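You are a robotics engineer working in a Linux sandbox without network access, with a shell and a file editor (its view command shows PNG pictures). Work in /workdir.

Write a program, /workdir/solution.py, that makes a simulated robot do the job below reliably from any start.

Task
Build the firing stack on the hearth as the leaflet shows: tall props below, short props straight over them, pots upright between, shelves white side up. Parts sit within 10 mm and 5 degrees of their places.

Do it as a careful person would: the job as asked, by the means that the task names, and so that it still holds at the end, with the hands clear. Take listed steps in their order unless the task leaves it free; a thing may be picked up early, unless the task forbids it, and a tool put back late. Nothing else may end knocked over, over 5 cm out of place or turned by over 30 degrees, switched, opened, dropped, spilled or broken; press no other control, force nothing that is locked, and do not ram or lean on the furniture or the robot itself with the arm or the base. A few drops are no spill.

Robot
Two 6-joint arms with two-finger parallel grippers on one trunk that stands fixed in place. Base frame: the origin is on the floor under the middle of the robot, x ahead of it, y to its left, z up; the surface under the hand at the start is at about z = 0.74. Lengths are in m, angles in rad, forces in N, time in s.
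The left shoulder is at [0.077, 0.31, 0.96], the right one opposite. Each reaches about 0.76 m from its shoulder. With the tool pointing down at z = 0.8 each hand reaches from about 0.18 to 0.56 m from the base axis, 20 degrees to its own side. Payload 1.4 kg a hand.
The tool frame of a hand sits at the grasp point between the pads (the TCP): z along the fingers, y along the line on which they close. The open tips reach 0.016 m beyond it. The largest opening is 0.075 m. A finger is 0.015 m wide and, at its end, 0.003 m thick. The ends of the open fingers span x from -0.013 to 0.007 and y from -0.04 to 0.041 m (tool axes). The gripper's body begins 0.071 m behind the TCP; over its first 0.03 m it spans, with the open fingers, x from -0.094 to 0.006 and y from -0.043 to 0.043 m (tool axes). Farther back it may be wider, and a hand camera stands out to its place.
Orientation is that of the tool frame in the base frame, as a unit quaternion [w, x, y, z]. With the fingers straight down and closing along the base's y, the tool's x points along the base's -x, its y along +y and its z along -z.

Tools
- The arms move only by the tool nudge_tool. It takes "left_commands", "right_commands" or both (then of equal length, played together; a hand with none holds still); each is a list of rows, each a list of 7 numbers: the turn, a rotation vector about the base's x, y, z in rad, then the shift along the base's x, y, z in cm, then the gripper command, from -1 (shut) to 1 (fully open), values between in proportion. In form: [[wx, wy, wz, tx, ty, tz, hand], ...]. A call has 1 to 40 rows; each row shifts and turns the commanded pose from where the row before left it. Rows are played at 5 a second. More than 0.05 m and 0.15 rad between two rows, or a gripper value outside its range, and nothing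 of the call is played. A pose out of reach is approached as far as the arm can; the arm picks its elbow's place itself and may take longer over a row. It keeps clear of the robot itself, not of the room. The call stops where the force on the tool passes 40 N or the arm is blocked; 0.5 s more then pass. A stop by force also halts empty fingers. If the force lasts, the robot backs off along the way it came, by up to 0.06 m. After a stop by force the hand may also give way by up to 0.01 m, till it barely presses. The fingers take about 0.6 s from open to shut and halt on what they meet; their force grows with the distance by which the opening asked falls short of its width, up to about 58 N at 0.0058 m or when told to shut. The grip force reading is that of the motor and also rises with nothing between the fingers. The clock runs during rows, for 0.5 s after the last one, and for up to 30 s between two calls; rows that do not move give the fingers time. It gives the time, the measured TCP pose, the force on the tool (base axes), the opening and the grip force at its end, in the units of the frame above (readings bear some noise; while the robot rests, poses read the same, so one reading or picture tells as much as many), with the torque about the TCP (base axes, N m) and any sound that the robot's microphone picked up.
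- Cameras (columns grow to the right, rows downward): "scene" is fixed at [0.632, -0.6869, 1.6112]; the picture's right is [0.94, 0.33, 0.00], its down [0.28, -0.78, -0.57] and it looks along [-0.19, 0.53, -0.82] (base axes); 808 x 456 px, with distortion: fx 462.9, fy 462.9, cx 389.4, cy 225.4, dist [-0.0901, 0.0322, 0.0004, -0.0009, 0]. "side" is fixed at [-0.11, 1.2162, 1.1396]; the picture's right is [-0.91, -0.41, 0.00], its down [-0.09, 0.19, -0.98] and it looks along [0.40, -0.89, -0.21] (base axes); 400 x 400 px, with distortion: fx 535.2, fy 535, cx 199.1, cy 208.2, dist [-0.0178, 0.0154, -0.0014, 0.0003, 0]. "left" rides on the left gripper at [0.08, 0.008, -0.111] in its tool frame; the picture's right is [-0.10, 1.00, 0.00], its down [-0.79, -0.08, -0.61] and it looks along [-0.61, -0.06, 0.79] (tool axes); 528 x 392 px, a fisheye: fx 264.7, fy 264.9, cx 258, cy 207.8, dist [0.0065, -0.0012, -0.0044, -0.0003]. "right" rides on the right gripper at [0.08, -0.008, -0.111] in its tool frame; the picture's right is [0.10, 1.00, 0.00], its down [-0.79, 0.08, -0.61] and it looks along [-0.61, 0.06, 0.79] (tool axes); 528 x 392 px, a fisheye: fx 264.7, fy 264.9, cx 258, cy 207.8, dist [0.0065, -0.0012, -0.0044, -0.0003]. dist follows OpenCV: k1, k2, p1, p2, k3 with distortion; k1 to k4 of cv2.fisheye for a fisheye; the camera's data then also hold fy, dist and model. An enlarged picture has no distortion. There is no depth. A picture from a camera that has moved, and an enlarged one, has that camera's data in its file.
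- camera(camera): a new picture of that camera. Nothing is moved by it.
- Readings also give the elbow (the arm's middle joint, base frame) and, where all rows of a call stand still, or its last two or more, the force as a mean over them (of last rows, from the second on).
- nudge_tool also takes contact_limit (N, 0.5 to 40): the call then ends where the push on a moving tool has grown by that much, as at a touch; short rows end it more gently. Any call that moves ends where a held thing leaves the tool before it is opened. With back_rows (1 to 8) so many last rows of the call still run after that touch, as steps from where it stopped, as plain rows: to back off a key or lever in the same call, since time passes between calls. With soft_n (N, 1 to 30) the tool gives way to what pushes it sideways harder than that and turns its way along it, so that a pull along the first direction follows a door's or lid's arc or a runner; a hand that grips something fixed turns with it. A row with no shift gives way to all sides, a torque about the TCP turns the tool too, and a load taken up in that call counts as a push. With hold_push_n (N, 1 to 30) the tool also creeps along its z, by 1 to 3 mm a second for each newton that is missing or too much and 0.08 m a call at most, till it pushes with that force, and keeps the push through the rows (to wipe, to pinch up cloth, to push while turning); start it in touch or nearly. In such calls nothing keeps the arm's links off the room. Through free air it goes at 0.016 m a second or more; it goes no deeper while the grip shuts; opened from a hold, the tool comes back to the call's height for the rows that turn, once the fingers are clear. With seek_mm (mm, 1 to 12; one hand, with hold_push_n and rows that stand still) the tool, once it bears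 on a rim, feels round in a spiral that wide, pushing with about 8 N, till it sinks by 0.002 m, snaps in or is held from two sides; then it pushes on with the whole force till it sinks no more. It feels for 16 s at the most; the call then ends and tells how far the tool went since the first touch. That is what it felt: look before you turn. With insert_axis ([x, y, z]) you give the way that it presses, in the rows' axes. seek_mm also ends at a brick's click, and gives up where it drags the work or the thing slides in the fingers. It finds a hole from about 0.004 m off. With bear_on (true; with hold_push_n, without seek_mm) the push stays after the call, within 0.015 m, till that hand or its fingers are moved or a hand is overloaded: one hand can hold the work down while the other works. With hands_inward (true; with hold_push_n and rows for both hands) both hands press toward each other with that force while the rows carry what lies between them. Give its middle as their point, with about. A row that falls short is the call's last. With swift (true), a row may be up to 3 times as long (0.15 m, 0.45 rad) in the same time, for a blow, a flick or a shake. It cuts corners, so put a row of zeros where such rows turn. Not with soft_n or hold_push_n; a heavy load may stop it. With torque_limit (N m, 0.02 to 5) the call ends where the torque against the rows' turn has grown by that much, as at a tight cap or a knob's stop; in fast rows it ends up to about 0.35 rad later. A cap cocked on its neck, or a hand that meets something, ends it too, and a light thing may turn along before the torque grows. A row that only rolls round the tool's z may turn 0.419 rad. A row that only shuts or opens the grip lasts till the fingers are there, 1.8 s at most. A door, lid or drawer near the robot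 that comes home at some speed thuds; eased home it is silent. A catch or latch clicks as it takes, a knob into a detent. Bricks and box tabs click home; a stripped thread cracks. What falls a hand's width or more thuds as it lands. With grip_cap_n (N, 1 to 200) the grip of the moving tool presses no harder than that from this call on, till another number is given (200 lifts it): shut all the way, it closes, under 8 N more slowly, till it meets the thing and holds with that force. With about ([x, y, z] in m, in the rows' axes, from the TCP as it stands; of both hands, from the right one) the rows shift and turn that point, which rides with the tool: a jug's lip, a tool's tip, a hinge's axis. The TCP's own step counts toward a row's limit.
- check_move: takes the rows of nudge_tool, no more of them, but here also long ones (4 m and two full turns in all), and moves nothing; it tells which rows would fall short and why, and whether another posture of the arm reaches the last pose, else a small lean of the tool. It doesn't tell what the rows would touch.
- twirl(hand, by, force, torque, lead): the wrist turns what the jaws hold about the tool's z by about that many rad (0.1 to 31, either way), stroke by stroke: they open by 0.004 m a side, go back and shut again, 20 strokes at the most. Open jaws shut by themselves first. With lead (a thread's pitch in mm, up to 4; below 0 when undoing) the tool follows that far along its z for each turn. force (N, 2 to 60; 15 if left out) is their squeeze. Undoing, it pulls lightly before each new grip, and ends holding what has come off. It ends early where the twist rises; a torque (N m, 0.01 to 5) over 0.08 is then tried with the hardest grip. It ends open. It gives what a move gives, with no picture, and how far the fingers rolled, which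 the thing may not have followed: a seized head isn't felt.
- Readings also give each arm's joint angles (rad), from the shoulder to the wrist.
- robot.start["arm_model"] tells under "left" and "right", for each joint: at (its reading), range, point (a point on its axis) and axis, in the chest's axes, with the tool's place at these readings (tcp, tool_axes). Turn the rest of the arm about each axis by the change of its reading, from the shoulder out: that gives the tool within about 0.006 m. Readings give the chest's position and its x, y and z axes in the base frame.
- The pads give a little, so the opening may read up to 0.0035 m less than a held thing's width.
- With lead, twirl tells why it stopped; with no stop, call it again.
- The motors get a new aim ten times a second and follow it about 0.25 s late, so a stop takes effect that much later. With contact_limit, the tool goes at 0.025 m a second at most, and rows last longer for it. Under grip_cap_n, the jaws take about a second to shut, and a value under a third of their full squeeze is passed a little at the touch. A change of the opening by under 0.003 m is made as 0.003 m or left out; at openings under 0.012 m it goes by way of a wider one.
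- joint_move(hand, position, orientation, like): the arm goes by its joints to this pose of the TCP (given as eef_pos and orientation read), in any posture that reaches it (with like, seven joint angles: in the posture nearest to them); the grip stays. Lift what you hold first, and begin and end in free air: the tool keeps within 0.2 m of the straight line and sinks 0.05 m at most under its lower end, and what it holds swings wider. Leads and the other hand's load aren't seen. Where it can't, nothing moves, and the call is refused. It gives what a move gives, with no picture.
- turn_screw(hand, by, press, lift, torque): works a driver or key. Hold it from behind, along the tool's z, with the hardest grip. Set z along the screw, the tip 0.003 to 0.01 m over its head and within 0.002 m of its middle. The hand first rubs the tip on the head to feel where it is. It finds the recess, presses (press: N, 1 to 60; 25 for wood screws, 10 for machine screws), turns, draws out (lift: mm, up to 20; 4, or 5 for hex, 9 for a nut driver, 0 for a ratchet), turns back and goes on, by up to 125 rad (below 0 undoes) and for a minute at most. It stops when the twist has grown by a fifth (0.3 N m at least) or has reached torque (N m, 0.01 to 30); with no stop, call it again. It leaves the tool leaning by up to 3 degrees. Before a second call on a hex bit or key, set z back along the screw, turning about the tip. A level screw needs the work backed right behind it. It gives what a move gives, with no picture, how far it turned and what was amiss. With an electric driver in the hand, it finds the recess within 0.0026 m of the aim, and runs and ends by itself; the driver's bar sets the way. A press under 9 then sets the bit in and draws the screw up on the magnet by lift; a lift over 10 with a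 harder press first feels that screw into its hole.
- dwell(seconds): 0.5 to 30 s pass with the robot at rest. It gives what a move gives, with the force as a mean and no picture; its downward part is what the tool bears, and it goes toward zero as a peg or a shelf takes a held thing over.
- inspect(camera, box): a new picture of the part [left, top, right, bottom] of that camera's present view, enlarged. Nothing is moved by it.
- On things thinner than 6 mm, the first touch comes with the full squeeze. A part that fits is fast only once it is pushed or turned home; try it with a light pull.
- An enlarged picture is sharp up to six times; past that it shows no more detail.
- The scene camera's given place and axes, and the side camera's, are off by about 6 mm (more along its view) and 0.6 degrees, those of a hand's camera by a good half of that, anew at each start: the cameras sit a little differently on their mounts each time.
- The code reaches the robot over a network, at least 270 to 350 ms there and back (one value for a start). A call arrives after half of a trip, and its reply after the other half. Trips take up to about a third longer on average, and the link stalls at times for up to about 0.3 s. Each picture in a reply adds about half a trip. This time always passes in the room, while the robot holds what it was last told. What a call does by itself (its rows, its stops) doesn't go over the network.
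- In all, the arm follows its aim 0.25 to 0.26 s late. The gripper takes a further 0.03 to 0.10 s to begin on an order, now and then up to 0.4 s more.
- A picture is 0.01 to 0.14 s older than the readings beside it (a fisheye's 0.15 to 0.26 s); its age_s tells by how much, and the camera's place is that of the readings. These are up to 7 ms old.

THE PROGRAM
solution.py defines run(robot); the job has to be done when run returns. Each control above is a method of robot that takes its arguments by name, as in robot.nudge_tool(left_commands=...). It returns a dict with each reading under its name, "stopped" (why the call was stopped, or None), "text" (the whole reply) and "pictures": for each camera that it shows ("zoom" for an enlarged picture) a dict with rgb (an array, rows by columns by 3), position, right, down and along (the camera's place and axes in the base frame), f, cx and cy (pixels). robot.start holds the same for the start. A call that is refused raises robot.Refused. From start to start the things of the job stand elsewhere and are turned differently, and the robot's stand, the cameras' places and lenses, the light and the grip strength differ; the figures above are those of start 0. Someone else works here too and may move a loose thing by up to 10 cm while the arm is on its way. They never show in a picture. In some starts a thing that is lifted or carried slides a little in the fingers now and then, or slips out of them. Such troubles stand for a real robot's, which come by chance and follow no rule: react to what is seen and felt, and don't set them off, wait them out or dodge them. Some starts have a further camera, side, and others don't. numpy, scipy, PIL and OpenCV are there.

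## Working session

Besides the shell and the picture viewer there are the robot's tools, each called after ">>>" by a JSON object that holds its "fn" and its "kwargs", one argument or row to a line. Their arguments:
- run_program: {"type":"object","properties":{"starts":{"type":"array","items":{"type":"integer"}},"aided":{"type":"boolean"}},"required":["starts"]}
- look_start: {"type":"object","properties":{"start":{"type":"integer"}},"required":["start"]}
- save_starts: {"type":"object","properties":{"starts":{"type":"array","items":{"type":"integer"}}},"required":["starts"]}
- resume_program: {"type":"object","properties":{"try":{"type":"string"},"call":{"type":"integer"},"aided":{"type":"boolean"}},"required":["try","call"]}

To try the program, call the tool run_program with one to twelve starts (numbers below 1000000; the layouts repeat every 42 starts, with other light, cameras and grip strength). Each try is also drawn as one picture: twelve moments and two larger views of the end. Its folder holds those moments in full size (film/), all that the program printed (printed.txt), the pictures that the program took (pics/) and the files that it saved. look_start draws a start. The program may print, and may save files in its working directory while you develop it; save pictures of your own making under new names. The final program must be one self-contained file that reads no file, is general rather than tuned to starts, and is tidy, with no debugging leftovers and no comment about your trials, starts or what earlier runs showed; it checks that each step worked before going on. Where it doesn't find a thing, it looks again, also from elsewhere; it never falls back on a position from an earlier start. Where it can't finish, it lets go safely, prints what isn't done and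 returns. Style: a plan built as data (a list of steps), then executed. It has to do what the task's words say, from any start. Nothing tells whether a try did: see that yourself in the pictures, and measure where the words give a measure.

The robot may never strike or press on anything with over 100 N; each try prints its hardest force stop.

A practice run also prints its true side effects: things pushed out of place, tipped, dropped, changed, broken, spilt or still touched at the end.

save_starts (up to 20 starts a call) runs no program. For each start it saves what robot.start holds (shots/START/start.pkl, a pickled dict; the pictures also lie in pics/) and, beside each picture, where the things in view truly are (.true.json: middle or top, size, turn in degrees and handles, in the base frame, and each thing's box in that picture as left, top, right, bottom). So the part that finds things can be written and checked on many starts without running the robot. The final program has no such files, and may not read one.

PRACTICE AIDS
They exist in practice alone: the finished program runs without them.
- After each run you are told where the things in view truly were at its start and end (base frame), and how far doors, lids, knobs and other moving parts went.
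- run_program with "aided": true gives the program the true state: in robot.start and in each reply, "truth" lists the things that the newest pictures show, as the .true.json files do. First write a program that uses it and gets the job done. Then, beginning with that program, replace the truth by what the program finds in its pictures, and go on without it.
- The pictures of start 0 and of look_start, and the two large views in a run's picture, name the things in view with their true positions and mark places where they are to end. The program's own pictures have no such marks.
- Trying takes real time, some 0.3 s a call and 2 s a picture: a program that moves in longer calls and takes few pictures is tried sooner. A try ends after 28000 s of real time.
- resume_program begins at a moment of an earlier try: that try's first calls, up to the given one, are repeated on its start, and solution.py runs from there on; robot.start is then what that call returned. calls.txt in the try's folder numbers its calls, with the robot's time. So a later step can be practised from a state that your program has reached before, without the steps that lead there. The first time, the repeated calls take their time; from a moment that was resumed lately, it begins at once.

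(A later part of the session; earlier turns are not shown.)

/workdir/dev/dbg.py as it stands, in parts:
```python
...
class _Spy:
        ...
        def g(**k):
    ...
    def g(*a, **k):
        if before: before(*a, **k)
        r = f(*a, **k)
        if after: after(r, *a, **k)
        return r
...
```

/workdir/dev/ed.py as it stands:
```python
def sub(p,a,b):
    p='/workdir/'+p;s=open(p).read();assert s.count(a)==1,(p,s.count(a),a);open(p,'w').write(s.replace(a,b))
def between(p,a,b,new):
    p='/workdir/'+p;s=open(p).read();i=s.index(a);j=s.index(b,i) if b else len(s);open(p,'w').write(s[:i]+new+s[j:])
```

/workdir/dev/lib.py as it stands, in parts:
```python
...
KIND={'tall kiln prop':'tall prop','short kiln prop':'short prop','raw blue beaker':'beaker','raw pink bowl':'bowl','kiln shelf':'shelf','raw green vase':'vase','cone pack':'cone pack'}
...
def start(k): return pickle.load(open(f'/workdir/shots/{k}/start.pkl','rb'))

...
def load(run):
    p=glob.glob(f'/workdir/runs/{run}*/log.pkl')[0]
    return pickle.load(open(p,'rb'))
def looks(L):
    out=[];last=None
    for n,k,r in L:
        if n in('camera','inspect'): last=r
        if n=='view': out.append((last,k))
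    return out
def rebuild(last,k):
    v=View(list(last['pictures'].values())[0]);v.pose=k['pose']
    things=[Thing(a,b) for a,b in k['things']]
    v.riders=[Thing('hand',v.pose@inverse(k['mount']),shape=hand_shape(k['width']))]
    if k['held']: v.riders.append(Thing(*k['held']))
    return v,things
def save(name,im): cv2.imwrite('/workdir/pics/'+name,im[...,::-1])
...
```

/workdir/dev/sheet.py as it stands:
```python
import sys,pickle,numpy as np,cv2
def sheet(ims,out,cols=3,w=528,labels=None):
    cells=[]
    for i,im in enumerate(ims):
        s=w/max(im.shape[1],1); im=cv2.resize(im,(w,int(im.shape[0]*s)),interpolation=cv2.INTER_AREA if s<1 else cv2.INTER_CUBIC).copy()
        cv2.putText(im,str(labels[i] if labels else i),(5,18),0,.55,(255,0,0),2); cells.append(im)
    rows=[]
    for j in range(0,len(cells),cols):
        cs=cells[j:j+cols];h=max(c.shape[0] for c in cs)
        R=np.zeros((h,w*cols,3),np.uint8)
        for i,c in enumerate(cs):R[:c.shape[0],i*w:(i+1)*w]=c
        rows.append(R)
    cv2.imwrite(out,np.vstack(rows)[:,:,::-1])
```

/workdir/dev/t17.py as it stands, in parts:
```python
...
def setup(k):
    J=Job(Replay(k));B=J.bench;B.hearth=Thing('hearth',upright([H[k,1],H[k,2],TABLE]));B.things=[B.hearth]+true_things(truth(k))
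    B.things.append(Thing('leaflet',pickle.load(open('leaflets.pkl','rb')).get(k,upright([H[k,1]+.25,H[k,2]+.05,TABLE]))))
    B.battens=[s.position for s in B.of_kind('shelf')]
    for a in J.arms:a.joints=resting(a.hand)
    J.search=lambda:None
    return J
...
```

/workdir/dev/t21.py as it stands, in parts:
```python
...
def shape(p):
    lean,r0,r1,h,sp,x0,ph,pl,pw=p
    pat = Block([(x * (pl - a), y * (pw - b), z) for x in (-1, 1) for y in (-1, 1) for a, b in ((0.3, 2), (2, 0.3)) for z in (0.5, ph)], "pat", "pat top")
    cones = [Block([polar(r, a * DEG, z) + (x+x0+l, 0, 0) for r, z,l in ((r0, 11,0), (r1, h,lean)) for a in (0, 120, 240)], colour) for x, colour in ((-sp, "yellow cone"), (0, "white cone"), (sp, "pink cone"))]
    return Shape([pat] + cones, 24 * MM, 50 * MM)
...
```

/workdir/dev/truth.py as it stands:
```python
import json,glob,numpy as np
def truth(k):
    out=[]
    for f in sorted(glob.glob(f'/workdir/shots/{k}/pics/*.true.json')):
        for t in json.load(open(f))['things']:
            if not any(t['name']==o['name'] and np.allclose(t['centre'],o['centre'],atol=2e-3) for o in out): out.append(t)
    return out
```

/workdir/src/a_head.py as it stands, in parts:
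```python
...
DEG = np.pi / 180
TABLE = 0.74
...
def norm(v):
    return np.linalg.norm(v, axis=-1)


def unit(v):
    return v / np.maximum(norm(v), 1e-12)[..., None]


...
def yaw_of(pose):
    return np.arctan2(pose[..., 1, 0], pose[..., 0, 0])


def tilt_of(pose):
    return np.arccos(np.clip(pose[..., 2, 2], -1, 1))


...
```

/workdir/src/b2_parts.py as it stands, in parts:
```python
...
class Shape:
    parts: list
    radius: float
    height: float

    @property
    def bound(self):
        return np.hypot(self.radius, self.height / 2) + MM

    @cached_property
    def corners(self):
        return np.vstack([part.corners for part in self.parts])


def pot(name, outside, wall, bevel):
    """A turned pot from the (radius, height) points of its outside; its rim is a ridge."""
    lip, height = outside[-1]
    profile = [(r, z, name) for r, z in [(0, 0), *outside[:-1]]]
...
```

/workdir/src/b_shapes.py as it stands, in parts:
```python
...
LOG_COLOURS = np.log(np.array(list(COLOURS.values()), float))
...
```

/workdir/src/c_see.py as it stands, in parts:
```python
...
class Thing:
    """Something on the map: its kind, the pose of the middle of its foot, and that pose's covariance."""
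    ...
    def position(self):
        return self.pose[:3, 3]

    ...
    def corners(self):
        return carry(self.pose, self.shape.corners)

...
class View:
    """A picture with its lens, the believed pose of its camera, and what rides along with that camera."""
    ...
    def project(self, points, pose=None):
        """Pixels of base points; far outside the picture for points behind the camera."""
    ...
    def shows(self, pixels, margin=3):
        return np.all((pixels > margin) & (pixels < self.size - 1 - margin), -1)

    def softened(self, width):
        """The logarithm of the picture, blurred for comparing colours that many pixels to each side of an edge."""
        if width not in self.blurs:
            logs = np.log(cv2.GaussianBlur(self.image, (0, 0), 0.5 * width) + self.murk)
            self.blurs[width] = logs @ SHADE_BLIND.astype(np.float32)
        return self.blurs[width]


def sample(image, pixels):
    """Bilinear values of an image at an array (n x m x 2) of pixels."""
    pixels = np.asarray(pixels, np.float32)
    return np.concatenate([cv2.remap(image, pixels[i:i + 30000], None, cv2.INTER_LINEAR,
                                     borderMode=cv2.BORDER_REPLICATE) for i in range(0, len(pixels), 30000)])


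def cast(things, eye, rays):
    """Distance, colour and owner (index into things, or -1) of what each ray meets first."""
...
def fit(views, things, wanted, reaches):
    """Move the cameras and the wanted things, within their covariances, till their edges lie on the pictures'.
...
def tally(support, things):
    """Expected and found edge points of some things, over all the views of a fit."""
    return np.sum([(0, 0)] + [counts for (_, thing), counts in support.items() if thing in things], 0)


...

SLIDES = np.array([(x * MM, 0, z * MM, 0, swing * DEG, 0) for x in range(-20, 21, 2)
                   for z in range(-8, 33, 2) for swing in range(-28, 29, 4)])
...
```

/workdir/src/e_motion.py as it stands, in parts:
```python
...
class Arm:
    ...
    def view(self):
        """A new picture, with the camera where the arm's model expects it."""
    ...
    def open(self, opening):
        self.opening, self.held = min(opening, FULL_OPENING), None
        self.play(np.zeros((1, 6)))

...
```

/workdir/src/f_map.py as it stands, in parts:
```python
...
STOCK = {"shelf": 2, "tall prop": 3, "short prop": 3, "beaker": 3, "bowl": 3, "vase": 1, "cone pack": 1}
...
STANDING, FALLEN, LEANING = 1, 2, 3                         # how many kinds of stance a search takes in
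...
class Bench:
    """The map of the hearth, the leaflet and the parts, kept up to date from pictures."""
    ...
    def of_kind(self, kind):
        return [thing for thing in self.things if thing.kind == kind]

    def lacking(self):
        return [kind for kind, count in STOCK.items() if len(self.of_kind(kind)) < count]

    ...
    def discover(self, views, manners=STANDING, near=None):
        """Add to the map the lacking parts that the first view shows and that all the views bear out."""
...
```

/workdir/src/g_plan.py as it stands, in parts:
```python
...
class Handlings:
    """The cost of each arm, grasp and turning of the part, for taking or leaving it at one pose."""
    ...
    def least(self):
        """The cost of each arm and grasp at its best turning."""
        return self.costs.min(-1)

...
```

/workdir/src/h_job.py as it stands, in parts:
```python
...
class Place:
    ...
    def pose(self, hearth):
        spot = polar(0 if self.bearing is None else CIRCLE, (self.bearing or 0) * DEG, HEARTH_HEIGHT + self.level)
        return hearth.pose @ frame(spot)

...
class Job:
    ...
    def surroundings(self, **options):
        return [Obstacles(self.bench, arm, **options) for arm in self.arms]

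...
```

View /workdir/pics/ov.png

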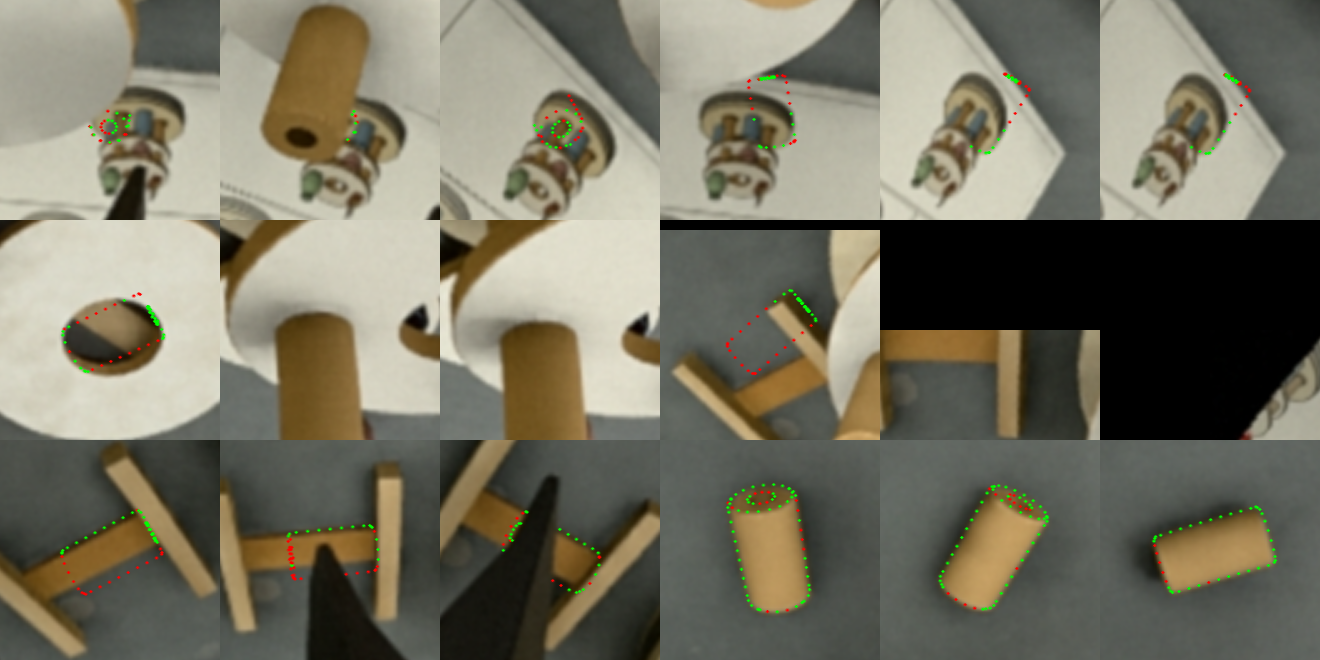

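```bash
cd /workdir; python3 - <<'E'
import sys; sys.path.insert(0,'dev')
from ed import *
sub('src/c_see.py','''SLIDES = np.array(''','''def hues(colours):
    logs = np.log(np.asarray(colours, float) + 4)
    return logs - logs.mean(-1, keepdims=True)


def true_colour(view, things, part):
    """How many sample pixels should show a coloured face of the part, and how many of them do."""
    pixels = np.clip(view.project(part.corners), 0, view.size)
    eye, distance = view.pose[:3, 3], norm(part.middle - view.pose[:3, 3])
    ticks = np.linspace(-1, 1, 30) * part.shape.bound
    across = unit(np.cross(part.middle - eye, view.pose[:3, 0]))
    along = unit(np.cross(part.middle - eye, across))
    points = part.middle + np.array(list(itertools.product(ticks, ticks))) @ np.array([across, along])
    scene = [part] + [thing for thing in things if thing is not part] + view.riders
    pixel = 1.5 * distance / view.focal[0]
    casts = [cast(scene, eye, unit(points + pixel * way - eye)) for way in (across, -across, along, -along)]
    pixels, expected = view.project(points), hues(np.exp(LOG_COLOURS))[casts[0][1]]
    keep = np.all([owner == 0 for _, _, owner in casts], 0) & view.shows(pixels) & (norm(expected) > 0.15)
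    if not keep.any():
        return np.zeros(2)
    seen = hues(sample(view.image, pixels[keep][:, None])[:, 0]) - view.grey
    agreed = np.sum(seen * unit(expected[keep]), 1)
    astray = norm(seen - agreed[:, None] * unit(expected[keep]))
    return np.array([keep.sum(), np.sum((agreed > 0.4 * norm(expected[keep])) & (astray < 0.07 + 0.3 * agreed))])


SLIDES = np.array(''')
sub('src/c_see.py','''    def softened(self, width):''','''    @cached_property
    def grey(self):
        """The picture's colour cast, taken from the greyer half of its well lit pixels."""
        pixels = self.image[::6, ::6].reshape(-1, 3)
        tints = hues(pixels[pixels.mean(1) > 0.8 * np.median(pixels)])
        return np.median(tints[norm(tints) <= np.median(norm(tints))], 0)

    def softened(self, width):''')
E
cd dev; cat > t34.py <<'E'
from lib import *
import collections
S=collections.defaultdict(list)
for run in sys.argv[1:]:
    s,L=load(run);K=looks(L);H=None
    for i,(last,k) in enumerate(K):
        v,things=rebuild(last,k);T=last.get('truth') or []
        h=[t for t in things if t.kind=='hearth'][0].position;G=np.array([round(h[0]/.05+.2)*.05-.01,round(h[1]/.05)*.05,TABLE])
        for t in things:
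            if t.kind not in STOCK or t.kind=='shelf' or norm(t.middle-v.pose[:3,3])>.45 or (t.stands and i%5): continue
            c=[norm(np.array(o['centre'])-(t.middle-h+G)) for o in T if KIND.get(o['name'])==t.kind]
            n,m=true_colour(v,things,t)
            if n>=60: S[t.kind,'real' if c and min(c)<.006 else 'FALSE','stands' if t.stands else 'fallen'].append((m/n,run,i))
for key in sorted(S):
    a=np.array([e[0] for e in S[key]]);print(key,len(a),np.percentile(a,[0,2,10,50,90,100]).round(2),min(S[key])[1:] if key[1]=='real' else max(S[key])[1:])
E
python3 t34.py 017_start15 017_start16 017_start17 017_start18 016_start11 016_start12 016_start13 016_start14 015_start7 015_start8; cat t17.out | cut -c1-250
```

```text
('beaker', 'FALSE', 'stands') 14 [0.48 0.51 0.68 0.99 1.   1.  ] ('017_start18', 70)
('beaker', 'real', 'fallen') 16 [0.68 0.69 0.75 1.   1.   1.  ] ('017_start15', 37)
('beaker', 'real', 'stands') 222 [0.   0.09 0.34 0.9  1.   1.  ] ('017_start17', 150)
('bowl', 'FALSE', 'stands') 11 [1. 1. 1. 1. 1. 1.] ('017_start18', 85)
('bowl', 'real', 'stands') 129 [0.67 0.71 0.98 1.   1.   1.  ] ('017_start18', 145)
('cone pack', 'FALSE', 'stands') 1 [0.96 0.96 0.96 0.96 0.96 0.96] ('017_start18', 40)
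('cone pack', 'real', 'stands') 43 [0.73 0.87 0.91 0.95 0.98 0.98] ('017_start16', 55)
('short prop', 'FALSE', 'fallen') 16 [0.   0.09 0.32 0.57 1.   1.  ] ('017_start17', 148)
('short prop', 'FALSE', 'stands') 12 [0.99 0.99 0.99 1.   1.   1.  ] ('017_start18', 80)
('short prop', 'real', 'fallen') 17 [0.72 0.79 0.96 1.   1.   1.  ] ('017_start17', 124)
('short prop', 'real', 'stands') 232 [0.96 0.98 1.   1.   1.   1.  ] ('017_start15', 20)
('tall prop', 'FALSE', 'fallen') 3 [1. 1. 1. 1. 1. 1.] ('017_start17', 164)
('tall prop', 'FALSE', 'stands') 14 [0.51 0.63 1.   1.   1.   1.  ] ('017_start18', 80)
('tall prop', 'real', 'fallen') 21 [0.95 0.97 1.   1.   1.   1.  ] ('017_start16', 19)
('tall prop', 'real', 'stands') 195 [0.   0.99 1.   1.   1.   1.  ] ('017_start17', 150)
('vase', 'FALSE', 'stands') 1 [1. 1. 1. 1. 1. 1.] ('017_start18', 70)
('vase', 'real', 'stands') 48 [0.76 0.81 0.96 0.98 1.   1.  ] ('015_start7', 10)
0 9s 
1 7s vaseR p52/52 g5/16 c4
2 10s 
3 10s EARLY cone packL p20/20 g4/8 c5
4 8s RELAY cone packL p10/10 g8/8 c3
5 8s 
6 7s 
7 7s 
8 9s 
9 6s 
10 6s RELAY beakerR p20/20 g35/35 c1 | vaseR p52/52 g5/16 c5
11 7s short propR p42/42 g3/20 c4
12 7s 
```

```bash
cd /workdir/dev; cat > t35.py <<'E'
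from lib import *
def triples(L):
    out=[];recent=[];last=None
    for n,k,r in L:
        if n=='camera': last=r
        if n=='view': recent.append((last,k))
        if n=='discover' and recent: out.append(recent[-k['n']:]);recent=[]
    return out
R=[]
for run in sys.argv[2:]:
    s,L=load(run)
    for ti,tr in enumerate(triples(L)):
        if run.endswith('17') and (ti%2 and ti<22 or ti>28): continue
        vs=[rebuild(*e)[0] for e in tr];things=rebuild(*tr[-1])[1];T=tr[-1][0]['truth']
        B=Bench();B.things=things;B.hearth=[t for t in things if t.kind=='hearth'][0];h=B.hearth.position
        rel=[np.array(o['centre'])-t.middle for t in things for o in T if KIND.get(o['name'])==t.kind and norm(np.array(o['centre'])-t.middle)<.025];off=np.median(rel,0)
        kinds=set(B.lacking())|{'short prop',['tall prop','bowl','beaker','cone pack','vase'][ti%5]}
        B.lacking=lambda:[k for k in kinds if k!='shelf']
        def try_out(views,g):
            m=Bench.try_out(B,views,g)
            if m is not None:
                sup=fit(views,B.things+[g],[g],[2])[0];e,f=tally(sup,[g]);n,c=np.sum([true_colour(v,B.things,g) for v in views],0)
                d=min([norm(np.array(o['centre'])-g.middle-off) for o in T if KIND.get(o['name'])==g.kind]+[1])
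                dup=any(norm(g.middle-p.middle)<.8*(g.shape.radius+p.shape.radius) for p in B.parts if p.kind!='shelf')
                R.append(dict(run=run,ti=ti,kind=g.kind,e=e,f=f,n=n,c=c,d=d,dup=dup,views=sum(c[0]>=20 for c in sup.values()),tilt=tilt_of(g.pose)/DEG,pose=g.pose,rel=g.middle-h,low=g.corners[:,2].min(),merit=m))
            return None
        B.try_out=try_out
        c=vs[0].pose[:3,3];ray=vs[0].pose[:3,:3]@[0,0,1]
        near=(tr[-1][1]['missed'] and Thing(*tr[-1][1]['missed'][0]).middle) if run[-2:]!='17' else None
        for first in vs[:2]: B.discover([first]+[v for v in vs if v is not first],LEANING,near if near is not None and len(near) else None)
        pickle.dump(R,open(sys.argv[1],'wb'))
E
cat t17.out | cut -c1-250 | grep -v "s $"; (timeout 3000 python3 t35.py a.pkl 017_start17 > t35a.out 2>&1 &) ; timeout 570 python3 t35.py b.pkl 017_start15 017_start16 017_start18 016_start13 2>&1 | tail -3
```

```text
1 7s vaseR p52/52 g5/16 c4
3 10s EARLY cone packL p20/20 g4/8 c5
4 8s RELAY cone packL p10/10 g8/8 c3
10 6s RELAY beakerR p20/20 g35/35 c1 | vaseR p52/52 g5/16 c5
11 7s short propR p42/42 g3/20 c4
```

```bash
cd /workdir/dev; cat t17.out | cut -c1-250 | grep -v "s $" | tail -n +6; cat t35a.out | tail -3; pgrep -f t35.py; cat > t36.py <<'E'
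from lib import *
R=sum([pickle.load(open(f,'rb')) for f in ('a.pkl','b.pkl')],[])
print(len(R))
real=[r for r in R if r['d']<.005 and not r['dup']];fake=[r for r in R if r['d']>.02 and not r['dup']]
best={}
for r in real:
    k=(r['run'],r['ti'],r['kind'])
    if k not in best or r['merit']>best[k]['merit']: best[k]=r
f=lambda r:f"{r['run'][4:]} {r['ti']} {r['kind']} edge {r['f']/r['e']:.2f}/{r['e']} col {r['c']/max(r['n'],1):.2f}/{r['n']:.0f} v{r['views']} tilt {r['tilt']:.0f} rel {(r['rel']*1e3).round().astype(int)} low {r['low']*1e3:.0f}"
for r in best.values(): print('REAL',f(r))
print(len(fake))
for r in sorted([r for r in fake if r['c']>.5*r['n'] or r['n']<1],key=lambda r:-r['c']/max(r['n'],1))[:25]: print('FAKE',f(r))
E
python3 t36.py
```

```text
17 15s RELAY cone packL p36/36 g8/8 c3
19 16s EARLY bowlL p36/36 g11/20 c2
22 13s EARLY beakerR p42/42 g9/43 c3
29 16s EARLY bowlR p36/36 g7/14 c3
36 15s FAIL no way was found to grasp the cone pack
38 13s RELAY cone packL p36/36 g8/8 c3
5001
5002
68
REAL start15 0 beaker edge 0.73/155 col 0.92/1037 v3 tilt 87 rel [ -14 -152   45] low 764
REAL start15 1 beaker edge 0.70/239 col 0.99/1006 v3 tilt 89 rel [-126 -216   21] low 739
REAL start16 0 short prop edge 0.90/136 col 1.00/573 v2 tilt 89 rel [-150  123   12] low 739
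REAL start16 1 tall prop edge 0.83/229 col 1.00/629 v3 tilt 89 rel [-94 208  13] low 740
REAL start16 2 beaker edge 0.67/234 col 1.00/1013 v3 tilt 88 rel [  29 -478   21] low 740
REAL start18 0 tall prop edge 0.87/187 col 1.00/570 v3 tilt 87 rel [-77 135  14] low 740
38
FAKE start17 0 tall prop edge 0.61/101 col 1.00/303 v2 tilt 88 rel [  28 -178   14] low 740
FAKE start17 0 tall prop edge 0.61/101 col 1.00/299 v2 tilt 87 rel [  29 -178   13] low 739
FAKE start17 0 tall prop edge 0.60/97 col 1.00/305 v2 tilt 87 rel [  27 -176   17] low 743
FAKE start17 0 short prop edge 0.54/91 col 1.00/480 v2 tilt 87 rel [  26 -164   11] low 738
FAKE start17 0 short prop edge 0.62/88 col 1.00/487 v2 tilt 92 rel [  28 -164   11] low 737
FAKE start17 0 short prop edge 0.64/67 col 1.00/415 v2 tilt 51 rel [  22 -177   25] low 742
FAKE start17 0 tall prop edge 0.61/100 col 1.00/301 v2 tilt 87 rel [  29 -178   14] low 740
FAKE start17 0 tall prop edge 0.63/98 col 1.00/300 v2 tilt 87 rel [  30 -180   11] low 737
FAKE start17 0 short prop edge 0.57/89 col 1.00/477 v2 tilt 87 rel [  26 -164   12] low 739
FAKE start16 1 short prop edge 0.60/172 col 1.00/881 v3 tilt 91 rel [-97 222  12] low 740
FAKE start16 1 short prop edge 0.58/179 col 1.00/886 v3 tilt 89 rel [-97 222  12] low 740
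FAKE start16 1 short prop edge 0.56/178 col 1.00/881 v3 tilt 92 rel [-97 222  12] low 738
FAKE start18 0 short prop edge 0.57/167 col 1.00/869 v3 tilt 94 rel [-68 147  15] low 741
FAKE start18 0 short prop edge 0.57/159 col 1.00/872 v3 tilt 83 rel [-68 147  15] low 740
FAKE start18 0 short prop edge 0.58/158 col 1.00/871 v3 tilt 83 rel [-68 147  15] low 740
FAKE start18 0 short prop edge 0.58/158 col 1.00/869 v3 tilt 84 rel [-68 147  15] low 741
FAKE start18 0 short prop edge 0.56/158 col 1.00/871 v3 tilt 83 rel [-68 147  15] low 740
FAKE start18 0 short prop edge 0.57/159 col 1.00/871 v3 tilt 83 rel [-68 147  15] low 740
FAKE start18 0 short prop edge 0.57/162 col 1.00/869 v3 tilt 84 rel [-68 147  15] low 741
FAKE start17 0 tall prop edge 0.58/106 col 1.00/313 v2 tilt 87 rel [  32 -179   12] low 738
FAKE start17 0 tall prop edge 0.57/81 col 0.98/219 v2 tilt 29 rel [  15 -174   38] low 739
FAKE start18 0 short prop edge 0.57/100 col 0.84/496 v3 tilt 80 rel [-100  123   19] low 743
FAKE start16 0 tall prop edge 0.61/152 col 0.70/394 v2 tilt 87 rel [-156  110   15] low 740
FAKE start16 0 tall prop edge 0.62/153 col 0.69/395 v2 tilt 86 rel [-156  110   15] low 740
FAKE start16 0 tall prop edge 0.61/155 col 0.69/396 v2 tilt 85 rel [-156  110   15] low 740
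```

```bash
cd /workdir/dev; pkill -f t35.py; python3 - <<'E'
from t17 import *
J=setup(36);B=J.bench;print(B.hearth.position)
for t in B.things: print(t.kind,t.position.round(3),round(yaw_of(t.pose)/DEG))
s=start(36);im=s['pictures']['scene']['rgb'];v=View(s['pictures']['scene'])
c=B.of_kind('cone pack')[0];q=v.project([c.position])[0].astype(int)
save('ov.png',cv2.resize(im[max(q[1]-60,0):q[1]+90,q[0]-110:q[0]+110],None,fx=4,fy=4,interpolation=cv2.INTER_CUBIC))
for name,but in (('all',[c]),('only hearth+leaflet',B.parts),('no hearth',B.parts+[B.hearth])):
    h=Handlings(J.surroundings(but=but),'cone pack',c.pose,True);print(name,h.least.min(1))
E
```

```text
[0.5899 0.0501 0.74  ]
hearth [0.59 0.05 0.74] 0
tall prop [0.475 0.145 0.74 ] -111
beaker [0.426 0.051 0.74 ] -39
tall prop [0.464 0.271 0.74 ] -81
beaker [ 0.552 -0.425  0.74 ] 132
tall prop [0.465 0.383 0.74 ] -53
beaker [ 0.438 -0.46   0.74 ] -27
shelf [0.585 0.283 0.754] -87
short prop [0.449 0.194 0.74 ] -112
bowl [0.636 0.421 0.74 ] -95
short prop [ 0.431 -0.038  0.74 ] -87
bowl [0.522 0.466 0.74 ] 113
short prop [ 0.473 -0.112  0.74 ] -95
bowl [ 0.626 -0.407  0.74 ] -86
shelf [ 0.63  -0.153  0.754] -127
vase [ 0.583 -0.314  0.74 ] -100
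cone pack [0.659 0.161 0.74 ] 33
leaflet [0.782 0.105 0.74 ] 1
all [inf inf]
only hearth+leaflet [inf inf]
no hearth [1.1903    inf]
```

```bash
cd /workdir; ls; ls src dev; wc -l src/*; cat dev/build.sh; cat dev/dbg.py
```

```text
__pycache__
dev
pics
runs
shots
solution.py
src
src_v1
start0
dev:
P.pkl
a.pkl
armdata.pkl
b.pkl
base.py
build.sh
dbg.py
e1.py
e2.py
e3.py
e4.py
ed.py
hearths.npy
k0.py
lags.pkl
leaflets.pkl
lib.py
loads.py
ov.py
scenecams.pkl
shapefit.py
sheet.py
sum.py
t1.py
t10.py
t11.py
t12.py
t13.py
t14.py
t15.py
t16.py
t17.out
t17.py
t2.py
t20.py
t21.py
t22.py
t23.py
t24.py
t25.py
t26.py
t27.py
t3.py
t30.py
t31.py
t32.py
t33.py
t34.py
t35.py
t35a.out
t36.py
t4.py
t5.py
t6.py
t7.py
t8.py
t9.py
truth.py

src:
a_head.py
b2_parts.py
b_shapes.py
c_see.py
d_arm.py
e_motion.py
f_map.py
g_plan.py
h_job.py
  106 src/a_head.py
   92 src/b2_parts.py
   92 src/b_shapes.py
  314 src/c_see.py
   74 src/d_arm.py
  195 src/e_motion.py
  239 src/f_map.py
  306 src/g_plan.py
  443 src/h_job.py
 1861 total
#!/bin/bash
# usage: build.sh [extra files...]  -> solution.py
cd /workdir
cat $(python3 -c "
import glob,os
print(' '.join(sorted(glob.glob('src/*.py'),key=lambda f:os.path.basename(f).replace('_',' '))))") "$@" > solution.py
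python3 -m py_compile solution.py && wc -l solution.py


# ======================================================================== development logging
import pickle, time, traceback, sys
np.set_printoptions(precision=1, suppress=True, linewidth=200)
_LOG = []; _run = run; _JOB = []; _T = [0.0, None]; _S = {}; _CFG = dict(drop=0.25, most=3, keep=True, kinds=None)
_KIND={'tall kiln prop':'tall prop','short kiln prop':'short prop','raw blue beaker':'beaker','raw pink bowl':'bowl','kiln shelf':'shelf','raw green vase':'vase','cone pack':'cone pack'}
_U = np.r_[[1e3] * 3, [1 / DEG] * 3]
class _Spy:
    def __init__(s, r): s.r = r; s.start = r.start; s.Refused = r.Refused; s.n = 0; s.pics = 0; s.drops = 0; s.rng = np.random.default_rng(int(abs(r.start['left_eef_pos'][0]) * 1e4) + _CFG.get('seed', 0))
    def __getattr__(s, name):
        f = getattr(s.r, name)
        def g(**k):
            fake = False
            if name == 'nudge_tool' and _S.pop('carry', None) and s.drops < _CFG['most'] and s.rng.random() < _CFG['drop']:
                key = list(k)[0]; R = np.array(k[key]); a = _JOB[0].arms[key[0] == 'r']; n = s.rng.integers(5, 18)
                if a.held and n + 3 < len(R) and (_CFG['kinds'] is None or a.held.kind in _CFG['kinds']):
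                    R = np.vstack([R[:n + 2], np.zeros((4, 7))]); R[n:, 6] = min(1, 2 * (a.width + .008) / FULL_OPENING - 1); R[-2:, 6] = -1; k = {key: R.tolist()}; fake = True; s.drops += 1; print('FORCED DROP row', n)
            r = f(**k); s.n += 1; _T[0] = r.get('time', 0)
            if fake: r['stopped'] = 'the held thing left the tool'
            if name in ('camera', 'inspect'): _T[1] = r.get('truth'); s.pics += 1
            _LOG.append((name, k, r))
            if name == 'nudge_tool' and _JOB:
                h = 'left' if 'left_commands' in k else 'right'; a = _JOB[0].arms[h == 'right']; R = np.array(k[h + '_commands']); j = joints_from(r, h)
                T = a.tool_at(j)
                print(f"   #{s.n} t{_T[0]:.0f} {h[0]} {_S.get('m')} n{len(R)} cmd", R[:, 3:6].sum(0) * 10, 'did', difference(T, a.tool)[:3] * 1e3, 'at', T[:3, 3] * 1e3, 'lag', difference(a.tool_at(a.aim + a.sag(j)) if a.in_hand is not None or not a.held else T, T)[:3] * 1e3, 'F', np.array(r[h + '_contact_force']), f"w{r[h+'_width']*1e3:.1f} g{r[h+'_finger_force']}", r['stopped'] or '', *[l for l in r['text'].split('\n') if 'ound' in l or 'hud' in l])
            return r
        return g
def _wrap(cls, name, after=None, before=None):
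    f = getattr(cls, name)
    def g(*a, **k):
        if before: before(*a, **k)
        r = f(*a, **k)
        if after: after(r, *a, **k)
        return r
    setattr(cls, name, g)
def _true(t):
    c = [o for o in (_T[1] or []) if _KIND.get(o['name']) == t.kind]
    if not c: return ''
    H = _JOB[0].bench.hearth.position; G = np.array([round(H[0] / .05 + .2) * .05 - .01, round(H[1] / .05) * .05, TABLE]); m = t.middle - H + G
    o = min(c, key=lambda o: norm(np.array(o['centre']) - m)); return f"err{(m - o['centre']) * 1e3} tilt {tilt_of(t.pose) / DEG:.1f}/{o['tilt']}" + (f" yaw {yaw_of(t.pose)/DEG:.0f}/{o['yaw']}" if t.kind == 'cone pack' else '')
def _reg0(b, v, a): _S['p'] = v.pose; _S['th'] = list(b.things)
def _reg(s, b, v, a):
    _S['s'] = s; _S['v'] = v
    _LOG.append(('view', dict(pose=v.pose, things=[(t.kind, t.pose) for t in b.things], missed=[(t.kind, t.pose) for t in b.missed], held=a.held and (a.held.kind, a.held.pose), hand=a.hand, mount=a.mount, width=a.width), None))
    low = [(t.kind, c) for (_, t), c in s.items() if c[0] > 20 and c[1] < .4 * c[0]]
    print(f"   look{len([1 for e in _LOG if e[0] == 'view']) - 1} {a.hand[0]}", tally(s, _S['th']), 'corr', difference(v.pose @ inverse(a.mount), _S['p'] @ inverse(a.mount)) * _U, 'LOW' if low else '', *low)
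_wrap(Bench, 'register', _reg, _reg0)
_wrap(Bench, 'forget', None, lambda b, p: print('FORGET', p.kind, p.middle * 1e3, _true(p)))
_wrap(Job, '__init__', lambda r, j, *a: _JOB.append(j))
def _found(r, b, views, manners=1, near=None):
    if manners > 1: _LOG.append(('discover', dict(n=len(views)), None))
    if r or manners > 1: print('   found' if manners == 1 else f'FOUND cpu {time.process_time():.0f}', *[(t.kind, (t.middle * 1e3).round().tolist(), _true(t), tally(fit(views, b.things, [Thing(t.kind, t.pose)], [2])[0], b.things).tolist() if 0 else '') for t in r])
_wrap(Bench, 'discover', _found)
_wrap(Job, 'survey', lambda r, j: print('SURVEY lacking', j.bench.lacking(), 'hearth', j.bench.hearth.position * 1e3, f'{yaw_of(j.bench.hearth.pose) / DEG:.1f}', 'leaflet', [((t.position - j.bench.hearth.position) * 1e3, round(yaw_of(t.pose) / DEG)) for t in j.bench.of_kind('leaflet')], 'mounts', *[np.median(a.mounts, 0)[:3] * 1e3 for a in j.arms]))
_wrap(Job, 'search', None, lambda j: j.bench.lacking() and print('SEARCH', j.bench.lacking(), f'cpu {time.process_time():.0f}'))
_wrap(Job, 'confirm', lambda r, j, a, p: print('   confirm', p.kind, tally(_S['s'], [p]), 'rel', (p.position - j.bench.hearth.position) * 1e3, _true(p)))
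def _load(r, j, a):
    print('   load slid', r * _U, _true(a.held)); _LOG.append(('zoom', dict(in_hand=_S['ih']), None))
_wrap(Job, 'check_load', _load, lambda j, a: _S.update(ih=a.in_hand))
_pit = lambda T: (180 - tilt_of(T) / DEG) * np.sign(1e-9 - T[2, 0])
_wrap(Job, 'take', None, lambda j, t: print(f"TAKE {t.part.kind} {t.arm.hand} pitch {_pit(t.part.pose @ t.hold):.0f}/{_pit(t.end @ t.grasp.pose):.0f} tilt {tilt_of(t.part.pose) / DEG:.0f}/{tilt_of(t.end) / DEG:.0f} cost {t.cost:.1f} at", t.part.position * 1e3, f'cpu {time.process_time():.0f}'))
def _put0(j, a, end): print('PUT', end[:3, 3] * 1e3); _S['part'] = a.held; _S['carry'] = True
_wrap(Job, 'put', lambda r, j, a, end: print(f"DONE {_S['part'].kind} off", difference(_S['part'].pose, end) * _U), _put0)
for _m in ('follow', 'settle', 'lower', 'relax', 'open', 'shut'): _wrap(Arm, _m, lambda r, *a, **k: _S.update(m='glide'), lambda *a, _m=_m, **k: _S.update(m=_m))
def run(robot):
    spy = _Spy(robot); out = sys.stdout; sys.stdout = open('log.txt', 'w', buffering=1)
    try: _run(spy)
    except Exception: traceback.print_exc(file=sys.stdout)
    for e in _LOG:
        if e[2]: e[2].pop('text', None)
    if _CFG['keep']: pickle.dump((robot.start, _LOG), open('log.pkl', 'wb'))
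    end = ('END calls', spy.n, 'pics', spy.pics, 'filled', sum(_JOB[0].occupant(p) is not None for p in STACK), f'cpu {time.process_time():.0f}')
    print(*end); sys.stdout.close(); sys.stdout = out; print(*end)
```

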